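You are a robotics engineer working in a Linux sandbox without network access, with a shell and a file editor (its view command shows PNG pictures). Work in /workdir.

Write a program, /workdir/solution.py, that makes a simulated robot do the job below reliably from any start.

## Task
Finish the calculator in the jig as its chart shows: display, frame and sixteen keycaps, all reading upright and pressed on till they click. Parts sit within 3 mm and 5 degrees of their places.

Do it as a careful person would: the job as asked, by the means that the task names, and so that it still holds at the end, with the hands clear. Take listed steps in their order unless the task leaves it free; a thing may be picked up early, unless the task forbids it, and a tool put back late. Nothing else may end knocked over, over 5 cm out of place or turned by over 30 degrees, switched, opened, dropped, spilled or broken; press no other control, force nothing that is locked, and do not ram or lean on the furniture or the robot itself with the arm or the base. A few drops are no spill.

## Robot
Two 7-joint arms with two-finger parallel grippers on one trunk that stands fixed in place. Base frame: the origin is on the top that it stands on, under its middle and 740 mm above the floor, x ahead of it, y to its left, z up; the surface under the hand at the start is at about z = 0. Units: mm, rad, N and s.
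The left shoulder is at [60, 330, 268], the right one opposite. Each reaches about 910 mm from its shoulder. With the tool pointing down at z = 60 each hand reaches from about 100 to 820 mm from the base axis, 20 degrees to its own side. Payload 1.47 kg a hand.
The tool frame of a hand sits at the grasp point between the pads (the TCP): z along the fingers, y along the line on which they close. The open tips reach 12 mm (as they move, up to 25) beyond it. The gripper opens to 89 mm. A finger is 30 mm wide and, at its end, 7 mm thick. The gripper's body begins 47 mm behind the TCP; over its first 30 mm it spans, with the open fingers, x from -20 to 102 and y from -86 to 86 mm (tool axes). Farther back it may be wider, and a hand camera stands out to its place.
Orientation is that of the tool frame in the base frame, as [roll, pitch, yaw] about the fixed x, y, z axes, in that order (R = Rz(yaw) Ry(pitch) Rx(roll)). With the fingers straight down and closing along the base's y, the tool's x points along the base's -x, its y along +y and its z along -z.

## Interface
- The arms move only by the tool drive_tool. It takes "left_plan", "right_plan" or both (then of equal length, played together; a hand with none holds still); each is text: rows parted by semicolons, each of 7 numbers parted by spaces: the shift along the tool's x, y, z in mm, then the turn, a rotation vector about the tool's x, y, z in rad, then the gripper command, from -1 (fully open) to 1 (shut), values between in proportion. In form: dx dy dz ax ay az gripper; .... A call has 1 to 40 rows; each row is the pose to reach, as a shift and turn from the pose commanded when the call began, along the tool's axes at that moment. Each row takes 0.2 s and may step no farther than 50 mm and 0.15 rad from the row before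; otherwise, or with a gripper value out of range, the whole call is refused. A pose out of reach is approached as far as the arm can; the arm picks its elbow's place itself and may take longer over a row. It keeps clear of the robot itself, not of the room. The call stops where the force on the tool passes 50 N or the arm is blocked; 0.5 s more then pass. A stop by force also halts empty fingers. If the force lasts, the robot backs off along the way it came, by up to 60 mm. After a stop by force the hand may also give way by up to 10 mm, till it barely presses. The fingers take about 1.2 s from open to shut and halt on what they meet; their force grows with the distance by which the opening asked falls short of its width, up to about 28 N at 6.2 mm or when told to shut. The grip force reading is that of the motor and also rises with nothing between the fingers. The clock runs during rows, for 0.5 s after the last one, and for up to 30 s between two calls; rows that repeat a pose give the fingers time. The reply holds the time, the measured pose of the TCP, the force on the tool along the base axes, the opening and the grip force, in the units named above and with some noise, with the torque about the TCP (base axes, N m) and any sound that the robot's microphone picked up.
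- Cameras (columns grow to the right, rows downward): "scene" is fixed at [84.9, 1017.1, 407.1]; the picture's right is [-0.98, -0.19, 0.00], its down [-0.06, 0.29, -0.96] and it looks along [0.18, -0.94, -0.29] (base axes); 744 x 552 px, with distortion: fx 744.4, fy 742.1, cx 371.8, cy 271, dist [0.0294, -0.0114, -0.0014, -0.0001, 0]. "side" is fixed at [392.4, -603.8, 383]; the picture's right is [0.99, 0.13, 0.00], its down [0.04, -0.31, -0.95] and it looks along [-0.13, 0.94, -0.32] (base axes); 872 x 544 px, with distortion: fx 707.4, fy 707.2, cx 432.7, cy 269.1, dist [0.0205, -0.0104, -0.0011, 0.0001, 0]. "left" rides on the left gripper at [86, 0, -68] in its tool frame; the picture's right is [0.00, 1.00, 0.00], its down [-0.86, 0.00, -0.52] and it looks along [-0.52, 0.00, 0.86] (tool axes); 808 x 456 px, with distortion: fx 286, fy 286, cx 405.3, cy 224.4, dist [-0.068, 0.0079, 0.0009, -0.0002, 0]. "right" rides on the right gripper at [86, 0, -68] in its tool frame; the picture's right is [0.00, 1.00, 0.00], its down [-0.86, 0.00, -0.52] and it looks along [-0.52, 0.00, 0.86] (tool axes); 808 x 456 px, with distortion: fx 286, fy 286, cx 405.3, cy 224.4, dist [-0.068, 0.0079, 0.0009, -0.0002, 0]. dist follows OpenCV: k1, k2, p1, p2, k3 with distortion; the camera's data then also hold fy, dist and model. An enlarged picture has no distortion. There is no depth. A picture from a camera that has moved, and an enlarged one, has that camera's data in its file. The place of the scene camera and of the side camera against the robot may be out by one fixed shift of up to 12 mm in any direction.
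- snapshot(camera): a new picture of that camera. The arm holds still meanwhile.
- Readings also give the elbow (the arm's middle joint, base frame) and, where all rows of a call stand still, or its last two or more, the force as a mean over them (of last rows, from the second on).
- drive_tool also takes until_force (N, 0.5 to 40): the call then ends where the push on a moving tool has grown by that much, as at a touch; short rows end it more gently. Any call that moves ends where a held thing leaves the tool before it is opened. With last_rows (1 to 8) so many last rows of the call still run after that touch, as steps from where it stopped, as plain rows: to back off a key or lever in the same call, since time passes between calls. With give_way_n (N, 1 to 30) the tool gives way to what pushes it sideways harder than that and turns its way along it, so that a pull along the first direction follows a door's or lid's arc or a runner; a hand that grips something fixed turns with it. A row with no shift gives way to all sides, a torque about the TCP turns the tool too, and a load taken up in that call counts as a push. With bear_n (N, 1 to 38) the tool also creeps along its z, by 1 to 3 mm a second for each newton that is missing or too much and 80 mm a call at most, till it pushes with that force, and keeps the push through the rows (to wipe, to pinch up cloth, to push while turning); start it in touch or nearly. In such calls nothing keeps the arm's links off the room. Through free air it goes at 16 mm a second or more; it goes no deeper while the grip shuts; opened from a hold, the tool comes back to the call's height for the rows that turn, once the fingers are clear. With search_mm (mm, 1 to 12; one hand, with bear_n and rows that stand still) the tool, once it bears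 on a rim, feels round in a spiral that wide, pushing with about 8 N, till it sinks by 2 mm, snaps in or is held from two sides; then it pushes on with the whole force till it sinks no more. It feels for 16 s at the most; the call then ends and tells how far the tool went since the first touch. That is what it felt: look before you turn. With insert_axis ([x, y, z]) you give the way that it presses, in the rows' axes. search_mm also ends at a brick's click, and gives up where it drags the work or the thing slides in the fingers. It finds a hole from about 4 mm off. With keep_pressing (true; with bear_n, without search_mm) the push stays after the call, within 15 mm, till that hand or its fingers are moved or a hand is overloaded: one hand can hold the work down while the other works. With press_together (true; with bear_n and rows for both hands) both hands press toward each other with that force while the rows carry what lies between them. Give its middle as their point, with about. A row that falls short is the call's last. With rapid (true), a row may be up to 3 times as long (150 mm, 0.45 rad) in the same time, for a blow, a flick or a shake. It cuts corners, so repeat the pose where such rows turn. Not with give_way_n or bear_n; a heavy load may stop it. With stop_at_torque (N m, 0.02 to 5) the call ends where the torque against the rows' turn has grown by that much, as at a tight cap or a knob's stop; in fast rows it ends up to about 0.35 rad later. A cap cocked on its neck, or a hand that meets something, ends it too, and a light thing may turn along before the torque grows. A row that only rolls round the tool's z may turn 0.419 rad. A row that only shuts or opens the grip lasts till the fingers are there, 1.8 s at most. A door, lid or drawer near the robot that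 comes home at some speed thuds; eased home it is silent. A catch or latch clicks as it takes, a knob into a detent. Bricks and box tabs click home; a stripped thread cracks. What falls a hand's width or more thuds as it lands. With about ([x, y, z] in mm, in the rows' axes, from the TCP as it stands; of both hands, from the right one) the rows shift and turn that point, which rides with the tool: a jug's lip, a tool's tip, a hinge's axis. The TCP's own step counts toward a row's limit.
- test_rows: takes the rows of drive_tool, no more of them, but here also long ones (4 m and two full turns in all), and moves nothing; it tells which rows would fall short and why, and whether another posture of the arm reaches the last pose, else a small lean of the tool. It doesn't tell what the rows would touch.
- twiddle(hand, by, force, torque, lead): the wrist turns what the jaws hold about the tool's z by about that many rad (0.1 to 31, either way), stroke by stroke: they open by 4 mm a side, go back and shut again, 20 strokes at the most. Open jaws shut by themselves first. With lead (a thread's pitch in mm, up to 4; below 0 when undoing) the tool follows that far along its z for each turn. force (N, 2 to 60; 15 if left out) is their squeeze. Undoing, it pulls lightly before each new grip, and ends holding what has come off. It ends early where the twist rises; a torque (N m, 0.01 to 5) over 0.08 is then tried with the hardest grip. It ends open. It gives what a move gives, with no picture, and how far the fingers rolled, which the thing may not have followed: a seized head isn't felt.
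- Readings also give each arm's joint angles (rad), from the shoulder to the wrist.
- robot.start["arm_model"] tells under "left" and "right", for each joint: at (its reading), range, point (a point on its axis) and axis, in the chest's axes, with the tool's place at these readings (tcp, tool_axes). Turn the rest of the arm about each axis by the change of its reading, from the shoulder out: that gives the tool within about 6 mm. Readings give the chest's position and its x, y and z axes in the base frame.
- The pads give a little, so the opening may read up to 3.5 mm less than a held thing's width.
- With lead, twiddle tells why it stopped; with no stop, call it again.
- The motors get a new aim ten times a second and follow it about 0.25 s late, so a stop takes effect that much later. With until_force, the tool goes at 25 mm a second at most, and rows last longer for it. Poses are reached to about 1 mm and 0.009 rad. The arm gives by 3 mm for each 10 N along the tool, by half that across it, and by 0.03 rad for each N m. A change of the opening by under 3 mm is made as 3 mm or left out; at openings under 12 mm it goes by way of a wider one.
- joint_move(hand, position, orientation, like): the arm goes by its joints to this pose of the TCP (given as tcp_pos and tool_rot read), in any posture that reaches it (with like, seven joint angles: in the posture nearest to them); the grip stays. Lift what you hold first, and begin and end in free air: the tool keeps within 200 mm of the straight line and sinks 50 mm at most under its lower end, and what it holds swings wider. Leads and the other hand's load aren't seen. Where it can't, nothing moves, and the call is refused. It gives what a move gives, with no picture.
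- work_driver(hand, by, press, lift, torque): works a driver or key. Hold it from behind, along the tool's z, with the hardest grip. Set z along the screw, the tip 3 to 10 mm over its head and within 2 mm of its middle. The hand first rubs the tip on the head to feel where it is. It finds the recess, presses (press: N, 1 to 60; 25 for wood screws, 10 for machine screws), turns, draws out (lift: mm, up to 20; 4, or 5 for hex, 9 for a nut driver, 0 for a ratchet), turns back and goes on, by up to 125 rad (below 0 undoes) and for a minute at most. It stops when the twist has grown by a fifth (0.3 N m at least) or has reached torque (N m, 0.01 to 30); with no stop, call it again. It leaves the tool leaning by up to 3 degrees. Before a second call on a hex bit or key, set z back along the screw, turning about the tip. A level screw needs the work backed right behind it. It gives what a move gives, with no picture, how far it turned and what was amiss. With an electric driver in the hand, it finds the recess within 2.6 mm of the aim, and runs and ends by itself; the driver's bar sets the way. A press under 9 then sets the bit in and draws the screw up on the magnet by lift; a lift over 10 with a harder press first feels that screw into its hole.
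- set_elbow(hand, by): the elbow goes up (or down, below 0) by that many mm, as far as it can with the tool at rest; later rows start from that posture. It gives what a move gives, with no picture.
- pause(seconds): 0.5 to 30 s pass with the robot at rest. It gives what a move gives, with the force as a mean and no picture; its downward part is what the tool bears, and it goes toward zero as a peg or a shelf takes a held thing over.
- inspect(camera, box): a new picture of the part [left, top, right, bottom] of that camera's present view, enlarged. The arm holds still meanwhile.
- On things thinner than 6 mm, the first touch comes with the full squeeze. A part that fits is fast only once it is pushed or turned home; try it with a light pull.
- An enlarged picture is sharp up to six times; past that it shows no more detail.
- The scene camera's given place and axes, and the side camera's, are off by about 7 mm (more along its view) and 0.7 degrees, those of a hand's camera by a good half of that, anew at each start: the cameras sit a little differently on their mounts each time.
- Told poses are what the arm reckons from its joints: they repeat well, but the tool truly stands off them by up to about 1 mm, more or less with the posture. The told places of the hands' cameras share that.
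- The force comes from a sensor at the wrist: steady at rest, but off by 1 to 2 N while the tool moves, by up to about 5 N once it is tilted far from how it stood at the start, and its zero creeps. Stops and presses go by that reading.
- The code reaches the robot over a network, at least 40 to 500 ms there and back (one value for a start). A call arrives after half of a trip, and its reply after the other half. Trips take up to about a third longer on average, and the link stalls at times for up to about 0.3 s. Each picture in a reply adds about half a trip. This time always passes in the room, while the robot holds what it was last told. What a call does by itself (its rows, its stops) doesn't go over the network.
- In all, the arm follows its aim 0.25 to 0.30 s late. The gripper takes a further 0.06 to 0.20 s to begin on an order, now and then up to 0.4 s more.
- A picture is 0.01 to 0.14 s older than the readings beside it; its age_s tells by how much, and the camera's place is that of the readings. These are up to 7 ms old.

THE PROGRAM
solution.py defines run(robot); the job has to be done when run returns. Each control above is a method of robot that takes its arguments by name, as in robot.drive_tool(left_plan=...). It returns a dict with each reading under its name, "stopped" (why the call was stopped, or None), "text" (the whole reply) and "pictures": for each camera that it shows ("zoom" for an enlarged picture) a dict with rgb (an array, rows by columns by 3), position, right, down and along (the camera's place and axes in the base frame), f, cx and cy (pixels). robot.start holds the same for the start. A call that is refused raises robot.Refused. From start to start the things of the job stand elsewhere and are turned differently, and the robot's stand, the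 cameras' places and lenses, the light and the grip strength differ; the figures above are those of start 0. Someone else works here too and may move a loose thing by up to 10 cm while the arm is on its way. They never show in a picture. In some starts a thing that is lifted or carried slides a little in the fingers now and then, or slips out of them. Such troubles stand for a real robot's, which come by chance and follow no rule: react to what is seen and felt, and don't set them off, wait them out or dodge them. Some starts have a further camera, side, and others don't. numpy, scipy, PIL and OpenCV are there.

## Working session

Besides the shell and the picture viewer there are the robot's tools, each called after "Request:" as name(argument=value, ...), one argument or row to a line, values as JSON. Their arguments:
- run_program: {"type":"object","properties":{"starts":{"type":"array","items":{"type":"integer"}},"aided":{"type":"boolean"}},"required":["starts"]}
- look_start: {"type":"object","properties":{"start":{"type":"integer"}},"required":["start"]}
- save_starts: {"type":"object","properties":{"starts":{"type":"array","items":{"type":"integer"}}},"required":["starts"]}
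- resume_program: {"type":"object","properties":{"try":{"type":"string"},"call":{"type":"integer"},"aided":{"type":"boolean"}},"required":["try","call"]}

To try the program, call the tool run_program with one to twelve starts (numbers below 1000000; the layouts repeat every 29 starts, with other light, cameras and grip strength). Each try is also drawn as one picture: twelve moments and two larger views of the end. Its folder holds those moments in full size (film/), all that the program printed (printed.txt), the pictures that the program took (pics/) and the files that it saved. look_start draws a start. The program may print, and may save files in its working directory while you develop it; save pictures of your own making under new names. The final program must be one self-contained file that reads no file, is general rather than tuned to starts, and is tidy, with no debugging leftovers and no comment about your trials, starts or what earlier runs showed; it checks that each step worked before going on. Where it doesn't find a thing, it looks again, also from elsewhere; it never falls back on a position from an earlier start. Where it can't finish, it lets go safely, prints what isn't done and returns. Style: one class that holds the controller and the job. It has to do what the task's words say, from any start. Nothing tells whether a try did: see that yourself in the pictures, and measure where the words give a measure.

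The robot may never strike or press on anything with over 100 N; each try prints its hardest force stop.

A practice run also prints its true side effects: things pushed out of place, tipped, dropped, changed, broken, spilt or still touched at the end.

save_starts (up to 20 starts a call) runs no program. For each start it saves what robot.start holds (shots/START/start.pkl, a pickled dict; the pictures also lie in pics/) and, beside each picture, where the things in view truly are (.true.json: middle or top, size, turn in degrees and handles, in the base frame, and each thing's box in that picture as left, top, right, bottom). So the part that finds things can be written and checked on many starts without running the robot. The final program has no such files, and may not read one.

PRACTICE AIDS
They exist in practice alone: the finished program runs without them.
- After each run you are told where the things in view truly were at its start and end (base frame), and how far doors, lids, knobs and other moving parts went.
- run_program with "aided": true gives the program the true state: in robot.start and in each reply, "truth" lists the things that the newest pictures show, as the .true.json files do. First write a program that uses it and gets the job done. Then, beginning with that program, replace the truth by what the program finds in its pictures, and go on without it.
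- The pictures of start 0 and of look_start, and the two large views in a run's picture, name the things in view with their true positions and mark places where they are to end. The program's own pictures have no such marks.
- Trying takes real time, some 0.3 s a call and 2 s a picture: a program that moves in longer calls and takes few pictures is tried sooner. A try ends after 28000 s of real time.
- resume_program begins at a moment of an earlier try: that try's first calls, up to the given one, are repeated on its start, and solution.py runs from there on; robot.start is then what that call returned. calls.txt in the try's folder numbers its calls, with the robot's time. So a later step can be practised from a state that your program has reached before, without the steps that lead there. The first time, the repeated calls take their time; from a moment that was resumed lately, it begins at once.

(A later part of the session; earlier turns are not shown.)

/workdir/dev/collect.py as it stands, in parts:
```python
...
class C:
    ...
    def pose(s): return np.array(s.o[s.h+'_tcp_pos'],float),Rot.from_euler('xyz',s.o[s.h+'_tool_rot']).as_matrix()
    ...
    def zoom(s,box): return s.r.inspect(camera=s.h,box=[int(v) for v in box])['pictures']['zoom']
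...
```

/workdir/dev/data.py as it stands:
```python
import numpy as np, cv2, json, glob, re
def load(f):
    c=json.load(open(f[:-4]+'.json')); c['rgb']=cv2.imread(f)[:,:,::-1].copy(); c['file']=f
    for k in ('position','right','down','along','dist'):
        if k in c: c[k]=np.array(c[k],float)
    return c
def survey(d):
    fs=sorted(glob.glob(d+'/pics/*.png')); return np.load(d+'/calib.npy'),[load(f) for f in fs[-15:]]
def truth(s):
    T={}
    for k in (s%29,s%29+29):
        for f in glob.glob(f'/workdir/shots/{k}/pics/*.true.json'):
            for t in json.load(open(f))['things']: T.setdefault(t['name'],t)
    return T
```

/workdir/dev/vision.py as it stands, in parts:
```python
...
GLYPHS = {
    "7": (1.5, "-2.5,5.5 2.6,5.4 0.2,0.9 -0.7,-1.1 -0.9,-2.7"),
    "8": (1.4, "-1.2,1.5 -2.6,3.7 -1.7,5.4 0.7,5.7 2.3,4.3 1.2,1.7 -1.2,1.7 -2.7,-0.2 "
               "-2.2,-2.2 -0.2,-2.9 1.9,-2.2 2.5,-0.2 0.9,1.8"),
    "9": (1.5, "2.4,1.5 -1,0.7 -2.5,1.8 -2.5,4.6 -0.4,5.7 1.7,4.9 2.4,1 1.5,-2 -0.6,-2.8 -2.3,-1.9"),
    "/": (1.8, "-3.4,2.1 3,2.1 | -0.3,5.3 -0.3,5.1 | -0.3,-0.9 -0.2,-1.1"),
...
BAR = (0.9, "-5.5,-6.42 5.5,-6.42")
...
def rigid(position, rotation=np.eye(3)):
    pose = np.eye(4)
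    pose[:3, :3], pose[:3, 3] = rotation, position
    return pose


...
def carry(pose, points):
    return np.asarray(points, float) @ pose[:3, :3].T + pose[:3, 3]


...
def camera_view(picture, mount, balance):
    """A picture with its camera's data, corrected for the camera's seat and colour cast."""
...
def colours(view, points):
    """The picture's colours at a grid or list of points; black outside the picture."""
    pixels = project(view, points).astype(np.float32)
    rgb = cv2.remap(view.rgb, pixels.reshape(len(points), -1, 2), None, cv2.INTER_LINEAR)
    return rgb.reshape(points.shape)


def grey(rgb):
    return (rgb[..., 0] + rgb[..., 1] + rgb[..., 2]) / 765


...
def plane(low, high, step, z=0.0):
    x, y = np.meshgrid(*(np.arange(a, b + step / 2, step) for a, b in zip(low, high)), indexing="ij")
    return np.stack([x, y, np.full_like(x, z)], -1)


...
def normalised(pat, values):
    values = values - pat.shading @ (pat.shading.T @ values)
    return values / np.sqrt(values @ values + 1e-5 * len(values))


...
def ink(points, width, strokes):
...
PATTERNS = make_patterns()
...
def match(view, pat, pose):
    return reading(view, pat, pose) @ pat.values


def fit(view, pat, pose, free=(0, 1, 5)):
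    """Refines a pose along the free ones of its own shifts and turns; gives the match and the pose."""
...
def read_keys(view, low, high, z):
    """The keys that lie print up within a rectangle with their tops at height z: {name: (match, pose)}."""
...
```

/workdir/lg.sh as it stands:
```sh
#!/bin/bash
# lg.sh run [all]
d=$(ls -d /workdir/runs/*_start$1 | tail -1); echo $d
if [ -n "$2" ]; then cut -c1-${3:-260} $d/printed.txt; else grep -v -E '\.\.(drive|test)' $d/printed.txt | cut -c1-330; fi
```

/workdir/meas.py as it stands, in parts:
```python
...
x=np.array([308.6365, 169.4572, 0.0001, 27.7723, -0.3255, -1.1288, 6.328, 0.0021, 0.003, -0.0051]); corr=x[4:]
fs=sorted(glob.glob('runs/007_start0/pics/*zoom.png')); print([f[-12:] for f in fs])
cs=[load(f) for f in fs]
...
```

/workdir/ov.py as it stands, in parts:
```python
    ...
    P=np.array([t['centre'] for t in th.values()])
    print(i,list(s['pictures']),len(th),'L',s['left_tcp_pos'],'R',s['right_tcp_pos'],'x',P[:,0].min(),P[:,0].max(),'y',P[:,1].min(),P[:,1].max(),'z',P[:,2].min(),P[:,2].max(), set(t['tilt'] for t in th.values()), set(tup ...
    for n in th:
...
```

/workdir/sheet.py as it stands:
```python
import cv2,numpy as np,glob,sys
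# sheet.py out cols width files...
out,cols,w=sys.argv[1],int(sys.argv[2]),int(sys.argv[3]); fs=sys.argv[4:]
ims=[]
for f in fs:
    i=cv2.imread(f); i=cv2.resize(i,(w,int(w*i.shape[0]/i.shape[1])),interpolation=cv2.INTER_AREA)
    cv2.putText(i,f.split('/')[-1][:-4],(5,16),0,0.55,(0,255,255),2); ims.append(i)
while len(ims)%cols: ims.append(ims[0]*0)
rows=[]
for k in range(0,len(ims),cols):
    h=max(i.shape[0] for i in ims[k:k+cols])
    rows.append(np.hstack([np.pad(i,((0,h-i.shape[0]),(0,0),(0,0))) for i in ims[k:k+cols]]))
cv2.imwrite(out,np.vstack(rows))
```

View /workdir/runs/013_start1/film.png

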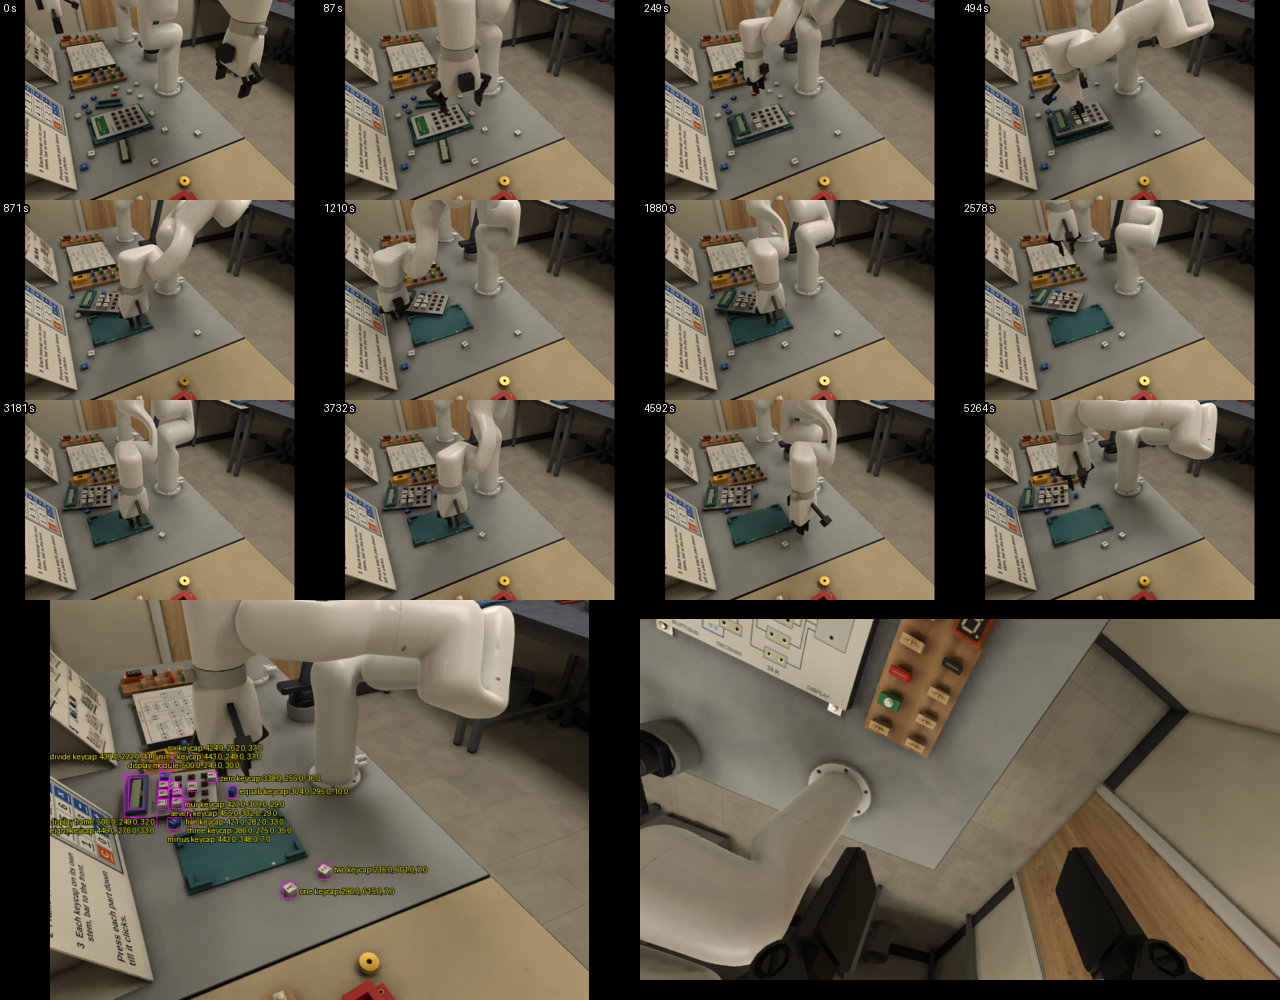

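```bash
cd /workdir && ./lg.sh 1 all 330 | awk '$1>=431 && $1<=505' | sed 's/r(array//; s/np.float64//' | grep -v 'test'; ./lg.sh 1 all 250 | awk '$1>=82 && $1<=131' | grep drive; grep -n inspect runs/013_start1/calls.txt | awk '$2>190 && $2<300' | tr '\n' ';'; ls runs/013_start1/pics | head -130 | tail -70 | grep png | tr '\n' ' '
```

```text
  431      ..drive 4  <[287.1 695.6  54.1] h1.60 p-0.00> F [0.1, -0.2, -0.1] w 19.0 q [ 0.8 -0.9 -1.7  2.3 -1.1  1.1  1.4] elb 436.1 
  431  279 pick G(5 w19.0 [ 0.   0.  17.5] ([ 0.,  0., -1.]), (0.0))) -> True 
  431  280 look_at_held -> True G(5 w19.0 [ 0.27  0.24 17.71] ([-0.005,  0.   , -1.   ]), (0.6))) 0.876
  435      ..drive 10  <[322.6 483.6  83.5] h1.58 p-0.01> F [0.1, 0.2, -0.1] w 19.0 q [ 0.7 -0.9 -1.3  2.7 -1.   1.   1.8] elb 469.0 
  435  282 look_at_held -> True G(5 w19.0 [ 0.46  0.04 17.94] ([ 0.003,  0.   , -1.   ]), (0.5))) 0.888
  436      ..drive 1  <[322.2 483.8  65.9] h1.58 p0.01> F [-0.1, -0.4, 0.1] w 19.0 q [ 0.7 -0.8 -1.4  2.7 -1.1  1.   1.8] elb 476.0 
  438      ..drive 1  <[323.1 482.9  64.8] h1.58 p0.01> F [-0.1, 0.0, 0.1] w 19.0 q [ 0.7 -0.8 -1.4  2.7 -1.1  1.   1.8] elb 474.1 
  440      ..drive 3 {'bear_n': 12, 'insert_axis': [-0.004999979166692708, 0.0015926330083668476, 0.9999862317694346], 'search_mm': 3} <[323.6 483.   56.1] h1.58 p-0.00> F [-0.6, 0.0, 0.8] w 19.0 q [ 0.8 -0.8 -1.4  2.7 -1.1  0.9  1.8] elb 478.0 ['the left tool went since the first touch: [0.2, -0.1, -0.9]', 'heard: snap', 'stopp
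  440  285 bear_down 12 -> True (array([323.6, 483. ,  56.1]), ['the left tool went since the first touch: [0.2, -0.1, -0.9]', 'heard: snap', 'stopped in row 3 (left hand): it sank and bears again, or is held from two sides; the commanded pose is now the measured one'])
  440  285 press_home -> True 
  442      ..drive 2  <[323.6 483.   56.1] h1.58 p-0.00> F [0.3, -0.1, 0.0] w 22.1 q [ 0.8 -0.8 -1.4  2.7 -1.1  0.9  1.8] elb 477.1 
  444      ..drive 3  <[323.6 482.9  85.9] h1.58 p-0.00> F [0.0, 0.2, -0.1] w 22.1 q [ 0.7 -0.8 -1.3  2.7 -1.   1.   1.8] elb 474.0 
  444  286 install 5 -> True 
  444  293 plan_direct 6 -> G(6 w19.0 [-1.49 -0.   17.65] ([-0.199, -0.   , -0.98 ]), (0.0))) 
  454      ..drive 19  <[216.8 342.7  64.3] h-0.24 p-0.20> F [0.0, -0.1, 0.0] w 29.9 q [ 0.8 -1.2 -1.1  3.1 -1.   1.4  0.5] elb 388.9 
  456      ..drive 1  <[212.2 342.2  45. ] h-0.25 p-0.20> F [0.4, -0.1, 0.3] w 29.9 q [ 0.8 -1.2 -1.2  3.1 -1.1  1.4  0.5] elb 397.9 
  457      ..drive 1  <[211.8 342.1  43.7] h-0.25 p-0.20> F [0.1, 0.1, 0.3] w 29.9 q [ 0.8 -1.2 -1.2  3.1 -1.1  1.4  0.5] elb 399.0 
  459      ..drive 3 {'until_force': 8} <[209.5 343.3  30.3] h-0.24 p-0.20> F [-0.2, -0.1, -0.1] w 29.9 q [ 0.8 -1.1 -1.3  3.1 -1.2  1.3  0.5] elb 404.2 
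  461      ..drive 4  <[209.6 343.3  29.8] h-0.24 p-0.20> F [0.3, 0.0, 0.2] w 19.0 q [ 0.8 -1.1 -1.3  3.1 -1.2  1.3  0.5] elb 404.2 
  463      ..drive 4  <[214.  342.2  54.5] h-0.24 p-0.20> F [0.2, -0.2, -0.4] w 19.0 q [ 0.8 -1.2 -1.2  3.1 -1.   1.4  0.5] elb 395.0 
  463  298 pick G(6 w19.0 [-1.49 -0.   17.65] ([-0.199, -0.   , -0.98 ]), (0.0))) -> True 
  463  299 look_at_held -> True G(6 w19.0 [-3.35  0.32 19.43] ([-0.187,  0.   , -0.982]), (-0.0))) 0.852
  466      ..drive 9  <[329.9 457.   83.9] h0.00 p-0.19> F [-0.1, -0.3, -0.2] w 19.0 q [ 1.  -1.  -1.4  2.6 -1.   1.4  0.4] elb 428.7 
  466  302 look_at_held -> True G(6 w19.0 [-5.77  0.78 21.54] ([-0.166,  0.   , -0.986]), (0.6))) 0.860
  468      ..drive 1  <[331.6 456.1  67.1] h0.01 p-0.17> F [0.1, 0.0, -0.1] w 19.0 q [ 1.  -1.  -1.4  2.6 -1.1  1.3  0.4] elb 422.8 
  469      ..drive 1  <[332.3 456.8  67.1] h0.01 p-0.17> F [0.1, 0.2, -0.1] w 19.0 q [ 1.  -1.  -1.4  2.6 -1.1  1.3  0.4] elb 422.8 
  477      ..drive 3 {'bear_n': 12, 'insert_axis': [0.16721084248270435, -0.0015702302112396965, 0.985919909796586], 'search_mm': 3} <[331.3 454.7  62.2] h-0.01 p-0.13> F [0.7, -0.5, 1.1] w 19.0 q [ 1.  -1.  -1.4  2.6 -1.1  1.3  0.5] elb 431.0 ['the left tool went since the first touch: [-1.4, -1.9, -1.2]', 'stopped in row 3 (le
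  477  309 bear_down 12 -> False (array([331.3, 454.7,  62.2]), ['the left tool went since the first touch: [-1.4, -1.9, -1.2]', 'stopped in row 3 (left hand): it sank and bears again, or is held from two sides; the commanded pose is now the measured one'])
  479      ..drive 3 {'bear_n': 28, 'insert_axis': [0.13161700581684335, 0.036266226201452964, 0.9906370297020568]} <[332.9 454.8  60.9] h-0.01 p-0.13> F [-5.1, -0.2, 24.4] w 19.0 q [ 1.  -1.  -1.4  2.6 -1.1  1.3  0.5] elb 431.9 
  479  311 bear_down 28 -> False (array([332.9, 454.8,  60.9]), [])
  481      ..drive 4  <[330.3 455.8  75.5] h0.01 p-0.17> F [-0.2, 0.9, -3.6] w 19.0 q [ 1.  -1.  -1.4  2.6 -1.   1.3  0.4] elb 432.8 
  481  313 look_at_held -> True G(6 w19.0 [-7.44  0.2  23.17] ([-0.15 ,  0.   , -0.989]), (0.5))) 0.857
  483      ..drive 1  <[333.7 457.   69.3] h0.01 p-0.15> F [-0.2, 1.0, -2.9] w 19.0 q [ 1.  -1.  -1.4  2.6 -1.1  1.3  0.4] elb 432.1 
  484      ..drive 1  <[333.9 455.9  68.6] h0.00 p-0.14> F [0.3, 0.6, -3.1] w 19.0 q [ 1.  -1.  -1.4  2.6 -1.1  1.3  0.4] elb 430.9 
  485      ..drive 1  <[333.9 456.4  68.5] h0.01 p-0.15> F [0.2, -0.1, -3.1] w 19.0 q [ 1.  -1.  -1.4  2.6 -1.1  1.3  0.4] elb 433.1 
  491      ..drive 3 {'bear_n': 12, 'insert_axis': [0.1524037687868477, 0.0015740480463953012, 0.9883170612876783], 'search_mm': 4} <[332.4 456.5  60.8] h0.00 p-0.15> F [-0.6, -0.4, 1.2] w 19.0 q [ 1.  -1.  -1.5  2.6 -1.1  1.3  0.4] elb 435.9 ['the left tool went since the first touch: [-1.8, 0.1, -5.0]', 'stopped in row 3 (left
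  491  321 bear_down 12 -> False (array([332.4, 456.5,  60.8]), ['the left tool went since the first touch: [-1.8, 0.1, -5.0]', 'stopped in row 3 (left hand): it sank and bears again, or is held from two sides; the commanded pose is now the measured one'])
  492      ..drive 3 {'bear_n': 28, 'insert_axis': [0.14746029275992295, 0.00157524199731313, 0.989066722052566]} <[333.8 456.4  59.9] h0.00 p-0.15> F [-8.7, -1.8, 25.9] w 18.7 q [ 1.  -1.  -1.5  2.6 -1.1  1.3  0.4] elb 437.0 
  492  323 bear_down 28 -> False (array([333.8, 456.4,  59.9]), [])
  494      ..drive 4  <[332.2 455.8  77.3] h0.01 p-0.15> F [-0.1, 0.0, -2.9] w 18.7 q [ 1.  -1.  -1.4  2.6 -1.   1.3  0.4] elb 439.9 
  494  325 look_at_held -> True G(6 w19.0 [-8.25  0.28 23.57] ([-0.069,  0.001, -0.998]), (0.7))) 0.837
  496      ..drive 1  <[333.  456.7  70.4] h0.01 p-0.07> F [-0.4, 0.3, -2.8] w 18.7 q [ 0.9 -1.  -1.4  2.7 -1.1  1.2  0.4] elb 429.1 
  497      ..drive 1  <[333.  456.3  69.9] h0.01 p-0.07> F [0.0, 0.5, -2.6] w 18.7 q [ 0.9 -1.  -1.4  2.7 -1.1  1.2  0.4] elb 429.1 
   82      ..drive 8  <[310.1 665.2 235.9] h-1.57 p-0.00> F [-0.1, -0.6, -0.3] w 88.7 q [-0.1 -0.3 -0.8  2.2 -0.2  1.1 -2.3] elb 560.9 
   98      ..drive 23  <[355.2 614.   89.2] h0.95 p-0.01> F [0.2, 0.1, -0.2] w 43.2 q [-0.2  0.  -0.6  2.4  0.   0.7  0.2] elb 558.9 
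  100      ..drive 5  <[363.2 607.1  62.9] h1.42 p0.00> F [0.2, 0.2, 0.0] w 43.2 q [-0.2  0.1 -0.6  2.5  0.1  0.6  0.6] elb 552.8 
  103      ..drive 1  <[362.4 606.1  41.5] h1.41 p0.00> F [0.3, 0.2, 0.1] w 43.2 q [-0.2  0.2 -0.5  2.5  0.2  0.5  0.5] elb 548.1 
  104      ..drive 1  <[363.8 605.5  43. ] h1.41 p0.00> F [0.1, 0.1, -0.1] w 43.2 q [-0.2  0.2 -0.5  2.5  0.2  0.5  0.5] elb 548.0 
  105      ..drive 1  <[362.8 606.1  41.5] h1.42 p-0.00> F [0.3, 0.0, -0.3] w 43.2 q [-0.2  0.2 -0.5  2.5  0.2  0.5  0.5] elb 547.0 
  107      ..drive 3 {'until_force': 8} <[362.7 605.5  28.3] h1.41 p0.00> F [0.1, -0.1, 0.0] w 43.2 q [-0.2  0.2 -0.5  2.5  0.2  0.5  0.5] elb 542.9 
  109      ..drive 5  <[362.9 605.5  28.7] h1.41 p0.00> F [0.0, -0.1, 0.4] w 32.0 q [-0.2  0.2 -0.5  2.5  0.2  0.5  0.5] elb 542.9 
  111      ..drive 4  <[361.9 606.1  52.6] h1.41 p0.00> F [0.2, -0.2, -0.7] w 32.0 q [-0.2  0.2 -0.6  2.5  0.1  0.5  0.6] elb 551.0 
  114      ..drive 8  <[407.7 467.6  77.6] h1.57 p-0.01> F [0.3, 0.1, -0.8] w 32.0 q [ 0.  -0.  -0.4  2.6 -0.   0.6  1.2] elb 563.1 
  116      ..drive 1  <[408.1 469.5  56.3] h1.58 p-0.00> F [-0.1, -0.4, -0.4] w 32.0 q [ 0.   0.  -0.4  2.6  0.   0.5  1.2] elb 560.1 
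  118      ..drive 1  <[408.3 467.8  57.5] h1.57 p-0.00> F [-0.2, 0.0, -0.6] w 32.0 q [ 0.   0.  -0.4  2.6  0.   0.5  1.2] elb 560.0 
  119      ..drive 1  <[406.7 468.2  57.6] h1.57 p0.00> F [0.0, 0.1, -0.5] w 32.0 q [ 0.   0.  -0.4  2.6  0.   0.5  1.2] elb 559.9 
  127      ..drive 3 {'bear_n': 12, 'insert_axis': [-0.001999998666666934, -0.006592592648516742, 0.9999762685821619], 'search_mm': 3} <[407.3 469.2  49.5] h1.57 p-0.00> F [-0.3, -0.4, 0.6] w 32.0 q [ 0.   0.  -0.4  2.6  0.   0.5  1.2] elb 559.1 ['th
  128      ..drive 2  <[407.2 469.2  49.4] h1.57 p-0.00> F [-0.2, 0.0, -0.2] w 40.5 q [ 0.   0.  -0.4  2.6  0.1  0.5  1.2] elb 559.1 
  130      ..drive 3  <[406.4 469.9  79.4] h1.58 p-0.00> F [-0.1, 0.1, -0.2] w 40.5 q [ 0.  -0.1 -0.4  2.6 -0.   0.6  1.2] elb 563.0 
90:90 195.9 s inspect;95:95 202.9 s inspect;97:97 207.5 s inspect;107:107 222.6 s inspect;112:112 230.0 s inspect;114:114 234.0 s inspect;125:125 252.2 s inspect;132:132 262.1 s inspect;135:135 270.7 s inspect;145:145 286.3 s inspect;151:151 294.8 s inspect;070_zoom.png 083_zoom.png 085_left.png 090_zoom.png 098_zoom.png 1003_left.png 1004_zoom.png 1005_zoom.png 1006_zoom.png 1007_zoom.png 1009_left.png 1010_zoom.png 1011_zoom.png 1012_zoom.png 1013_zoom.png 1015_left.png 1016_zoom.png 1017_zoom.png 1018_zoom.png 1019_zoom.png 101_zoom.png 1022_left.png 1023_zoom.png 1024_zoom.png 1025_zoom.png 1026_zoom.png 1028_left.png 1029_zoom.png 1030_zoom.png 1031_zoom.png 1032_zoom.png 1034_left.png 1035_zoom.png 1036_zoom.png 1037_zoom.png 
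```

```bash
cd /workdir && ls runs/013_start1/pics/*.png | sed 's/.*\///' | sort -n | sed -n '5,60p' | tr '\n' ' '; F=$(ls runs/013_start1/pics/*.png | sed 's/.*\///' | sort -n | sed -n '13p;29,48p' | sed 's/^/runs\/013_start1\/pics\//'); python3 sheet.py /tmp/s1.png 4 490 $F
```

```text
008_left.png 010_zoom.png 013_zoom.png 015_zoom.png 018_zoom.png 020_zoom.png 023_zoom.png 025_zoom.png 028_left.png 031_left.png 032_zoom.png 034_zoom.png 035_zoom.png 036_zoom.png 039_left.png 040_zoom.png 042_zoom.png 043_zoom.png 044_zoom.png 047_left.png 048_zoom.png 050_zoom.png 051_zoom.png 052_zoom.png 059_zoom.png 068_zoom.png 070_zoom.png 083_zoom.png 085_left.png 090_zoom.png 098_zoom.png 101_zoom.png 114_zoom.png 119_zoom.png 122_zoom.png 133_zoom.png 138_zoom.png 140_zoom.png 153_zoom.png 160_zoom.png 164_zoom.png 175_zoom.png 181_zoom.png 191_zoom.png 197_zoom.png 207_zoom.png 214_zoom.png 224_zoom.png 230_zoom.png 233_zoom.png 241_zoom.png 249_zoom.png 258_zoom.png 266_zoom.png 268_zoom.png 278_zoom.png 
```

View /tmp/s1.png

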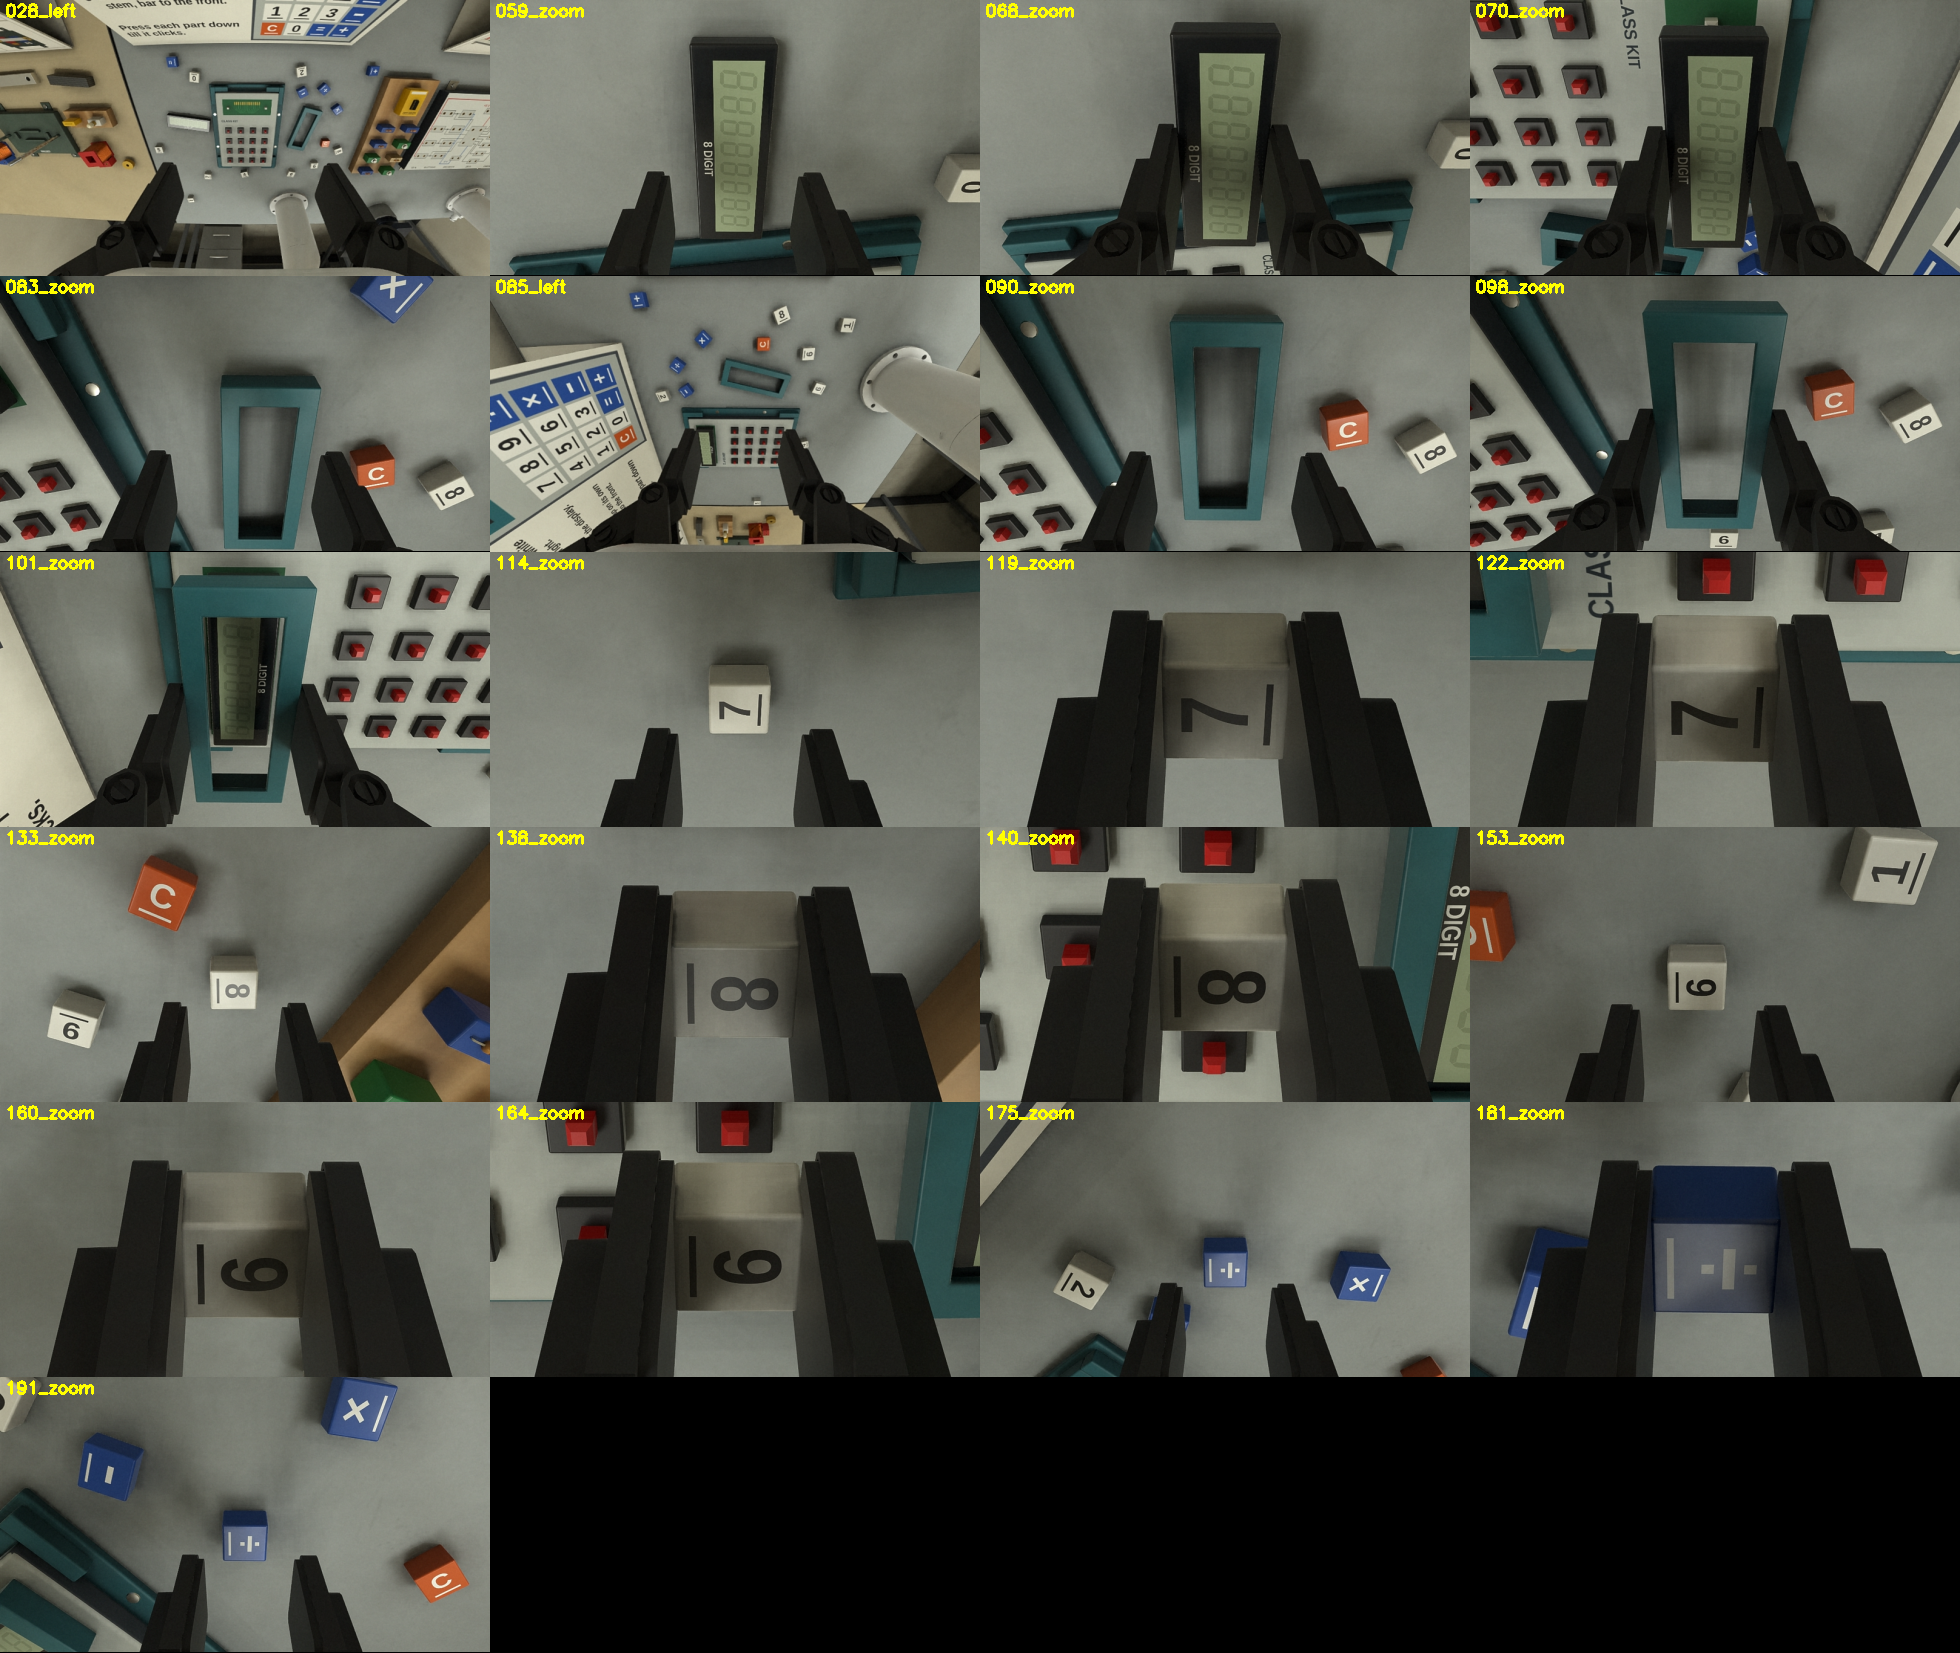

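```bash
cd /workdir && cat > /tmp/h.py <<'E'
import sys,pickle; sys.path.insert(0,'dev')
from data import *; from vision import *
np.set_printoptions(suppress=True,precision=2)
d='runs/013_start1/pics/'; m=np.array([-3.0821,3.7044,2.4743,-0.0108,0.0022,-0.0062])
S=pickle.load(open('shots/1/start.pkl','rb')); T0=rigid(S['left_tcp_pos'],Rotation.from_euler('xyz',S['left_tool_rot']).as_matrix())
seat=np.linalg.inv(T0)@camera_view(S['pictures']['left'],m,1).pose; print(seat)
def rich(points,values,order,gain):
    points=points.reshape(-1,3); values=values.ravel(); u=points[:,:2]/abs(points[:,:2]).max(0)
    P=np.polynomial.legendre.legvander2d(u[:,0],u[:,1],[order,order]); G=np.polynomial.legendre.legvander2d(u[:,0],u[:,1],[gain,gain])
    Q=np.linalg.qr(np.c_[P,G*values[:,None]])[0]; k=P.shape[1]
    p=SimpleNamespace(points=points,tone=grey,shading=np.delete(Q,k,1)); p.values=normalised(p,values); return p
sets=[('7',114,119,122),('8',133,138,140),('9',153,160,164),('/',175,181),('/',191,197),('/',207,214),('/',224,230,233),('4',241,249),('4',258,266,268)]
fs=sorted(int(f.split('/')[-1].split('_')[0]) for f in glob.glob(d+'*zoom.png')); i=fs.index(278); print(fs[i:i+12]); sets+=[('5',*fs[i:i+3]),('6',*fs[i+3:i+6])]
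for key,pre,*held in sets:
    v=camera_view(load(d+'%03d_zoom.png'%pre),m,1); tool=v.pose@np.linalg.inv(seat)
    c=carry(tool,[0,0,52])[:2]; sc,pose=read_keys(v,c-15,c+15,13)[key]
    rel=np.linalg.inv(tool)@pose; rel[:3,3]=[0,0,17.5]
    sz,p3=fit(v,PATTERNS[key],pose,(0,1,2,5))
    face=plane((-7.8,-7.8),(7.8,7.8),0.2)
    mod=(-1 if key.isdigit() else 1)*(ink(face,*GLYPHS[key])+ink(face,*BAR)); pic=grey(colours(v,carry(pose,face))); sg=-1 if key.isdigit() else 1
    pic=pic-np.median(pic)
    print(key,'%.3f'%sc,'z free %.2f'%p3[2,3])
    for h in held:
        w=camera_view(load(d+'%03d_zoom.png'%h),m,1); t=w.pose@np.linalg.inv(seat); out=[]
        for pat in (rich(face,mod,5,2),rich(face,pic,5,2),rich(face,pic,8,3)):
            p=max([t@rigid((x,0,0))@rel for x in np.arange(-3,3,.5)],key=lambda q:match(w,pat,q)); ac=int(abs(rel[1,1])>0.7)
            for _ in range(2): s,p=fit(w,pat,p,(0,1,2,3+ac,5))
            r=np.linalg.inv(t)@p; out.append('%.3f %s %5.1f'%(s,r[:3,3],np.degrees(r[0,2])))
        print('    ',' | '.join(out))
E
python3 /tmp/h.py
```

```text
[[  0.01  -0.85  -0.53  81.85]
 [  1.     0.01   0.    -3.  ]
 [  0.    -0.53   0.85 -67.6 ]
 [  0.     0.     0.     1.  ]]
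[278, 285, 287, 310, 316, 318, 325, 333, 347, 349, 350, 353]
7 0.966 z free 13.47
     0.919 [-1.84  0.2  19.61]   2.4 | 0.975 [-1.17  0.15 18.94]   1.3 | 0.962 [-1.2   0.15 18.98]   1.4
     0.915 [-0.21  0.02 17.97]   2.2 | 0.972 [-0.43  0.06 18.21]   0.3 | 0.964 [-0.36  0.05 18.16]   0.4
8 0.959 z free 13.01
     0.920 [-0.65  0.05 17.58]   0.5 | 0.971 [-1.02  0.05 17.94]  -0.4 | 0.964 [-1.01  0.05 17.93]  -0.3
     0.903 [-0.4   0.07 17.32]   0.3 | 0.965 [-0.72  0.06 17.64]  -0.7 | 0.962 [-0.8   0.07 17.72]  -0.6
9 0.965 z free 13.18
     0.913 [-3.59  0.01 19.35]   1.6 | 0.969 [-2.85  0.02 18.61]   0.7 | 0.958 [-2.87  0.02 18.63]   0.7
     0.901 [-1.81  0.07 17.58]   0.7 | 0.971 [-1.61  0.04 17.38]   0.1 | 0.969 [-1.69  0.05 17.45]   0.2
/ 0.976 z free 13.22
     0.916 [-0.8   0.03 17.6 ]   0.1 | 0.954 [-0.73  0.04 17.51]  -0.1 | 0.947 [-0.77  0.04 17.56]  -0.1
/ 0.981 z free 12.72
     0.919 [-1.36  0.05 17.67]   0.0 | 0.959 [-1.15  0.05 17.45]  -0.1 | 0.953 [-1.21  0.05 17.51]   0.0
/ 0.974 z free 13.25
     0.921 [-1.    0.03 17.21]   0.6 | 0.958 [-0.88  0.03 17.09]   0.7 | 0.953 [-0.93  0.03 17.15]   0.8
/ 0.977 z free 12.40
     0.923 [-1.01  0.03 17.68]   0.3 | 0.959 [-0.81  0.04 17.47]   0.2 | 0.955 [-0.89  0.04 17.56]   0.3
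     0.921 [-0.92  0.04 17.59]   0.2 | 0.962 [-0.91  0.05 17.59]   0.2 | 0.957 [-1.06  0.07 17.74]   0.3
4 0.971 z free 13.22
     0.914 [ 5.69 -0.24 12.15]  -3.4 | 0.968 [ 0.42 -0.   17.68]   0.2 | 0.956 [ 0.38  0.   17.72]   0.3
4 0.976 z free 14.30
     0.914 [ 0.77  0.09 16.22]   0.2 | 0.962 [-0.52  0.1  17.55]   0.6 | 0.950 [ 0.98  0.07 15.97]  -0.6
     0.905 [-0.74  0.09 17.82]   2.9 | 0.956 [-0.49  0.1  17.52]   0.6 | 0.942 [-0.53  0.09 17.56]   0.7
5 0.962 z free 12.68
     0.910 [-0.04  0.02 18.3 ]   0.7 | 0.976 [ 0.2   0.03 18.06]   0.1 | 0.976 [ 0.14  0.04 18.12]   0.2
     0.912 [ 0.08  0.02 18.19]   0.6 | 0.978 [ 0.24  0.03 18.03]   0.2 | 0.977 [ 0.15  0.04 18.13]   0.2
6 0.967 z free 13.77
     0.932 [-1.95  0.05 17.46] -11.2 | 0.982 [-1.98  0.07 17.48] -11.3 | 0.978 [-2.    0.07 17.51] -11.2
     0.934 [-1.95  0.06 17.44] -11.2 | 0.983 [-1.99  0.07 17.48] -11.3 | 0.977 [-2.    0.07 17.49] -11.2
```

```bash
cd /workdir/runs/013_start1 && python3 ../../sheet.py /tmp/s1.png 2 744 pics/318_zoom.png pics/325_zoom.png pics/333_zoom.png $(ls film/* | sed -n 4p); ls film | head -20
```

```text
00_0s.png
01_87s.png
02_249s.png
03_494s.png
04_871s.png
05_1210s.png
06_1880s.png
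07_2578s.png
08_3181s.png
09_3732s.png
10_4592s.png
11_5264s.png
```

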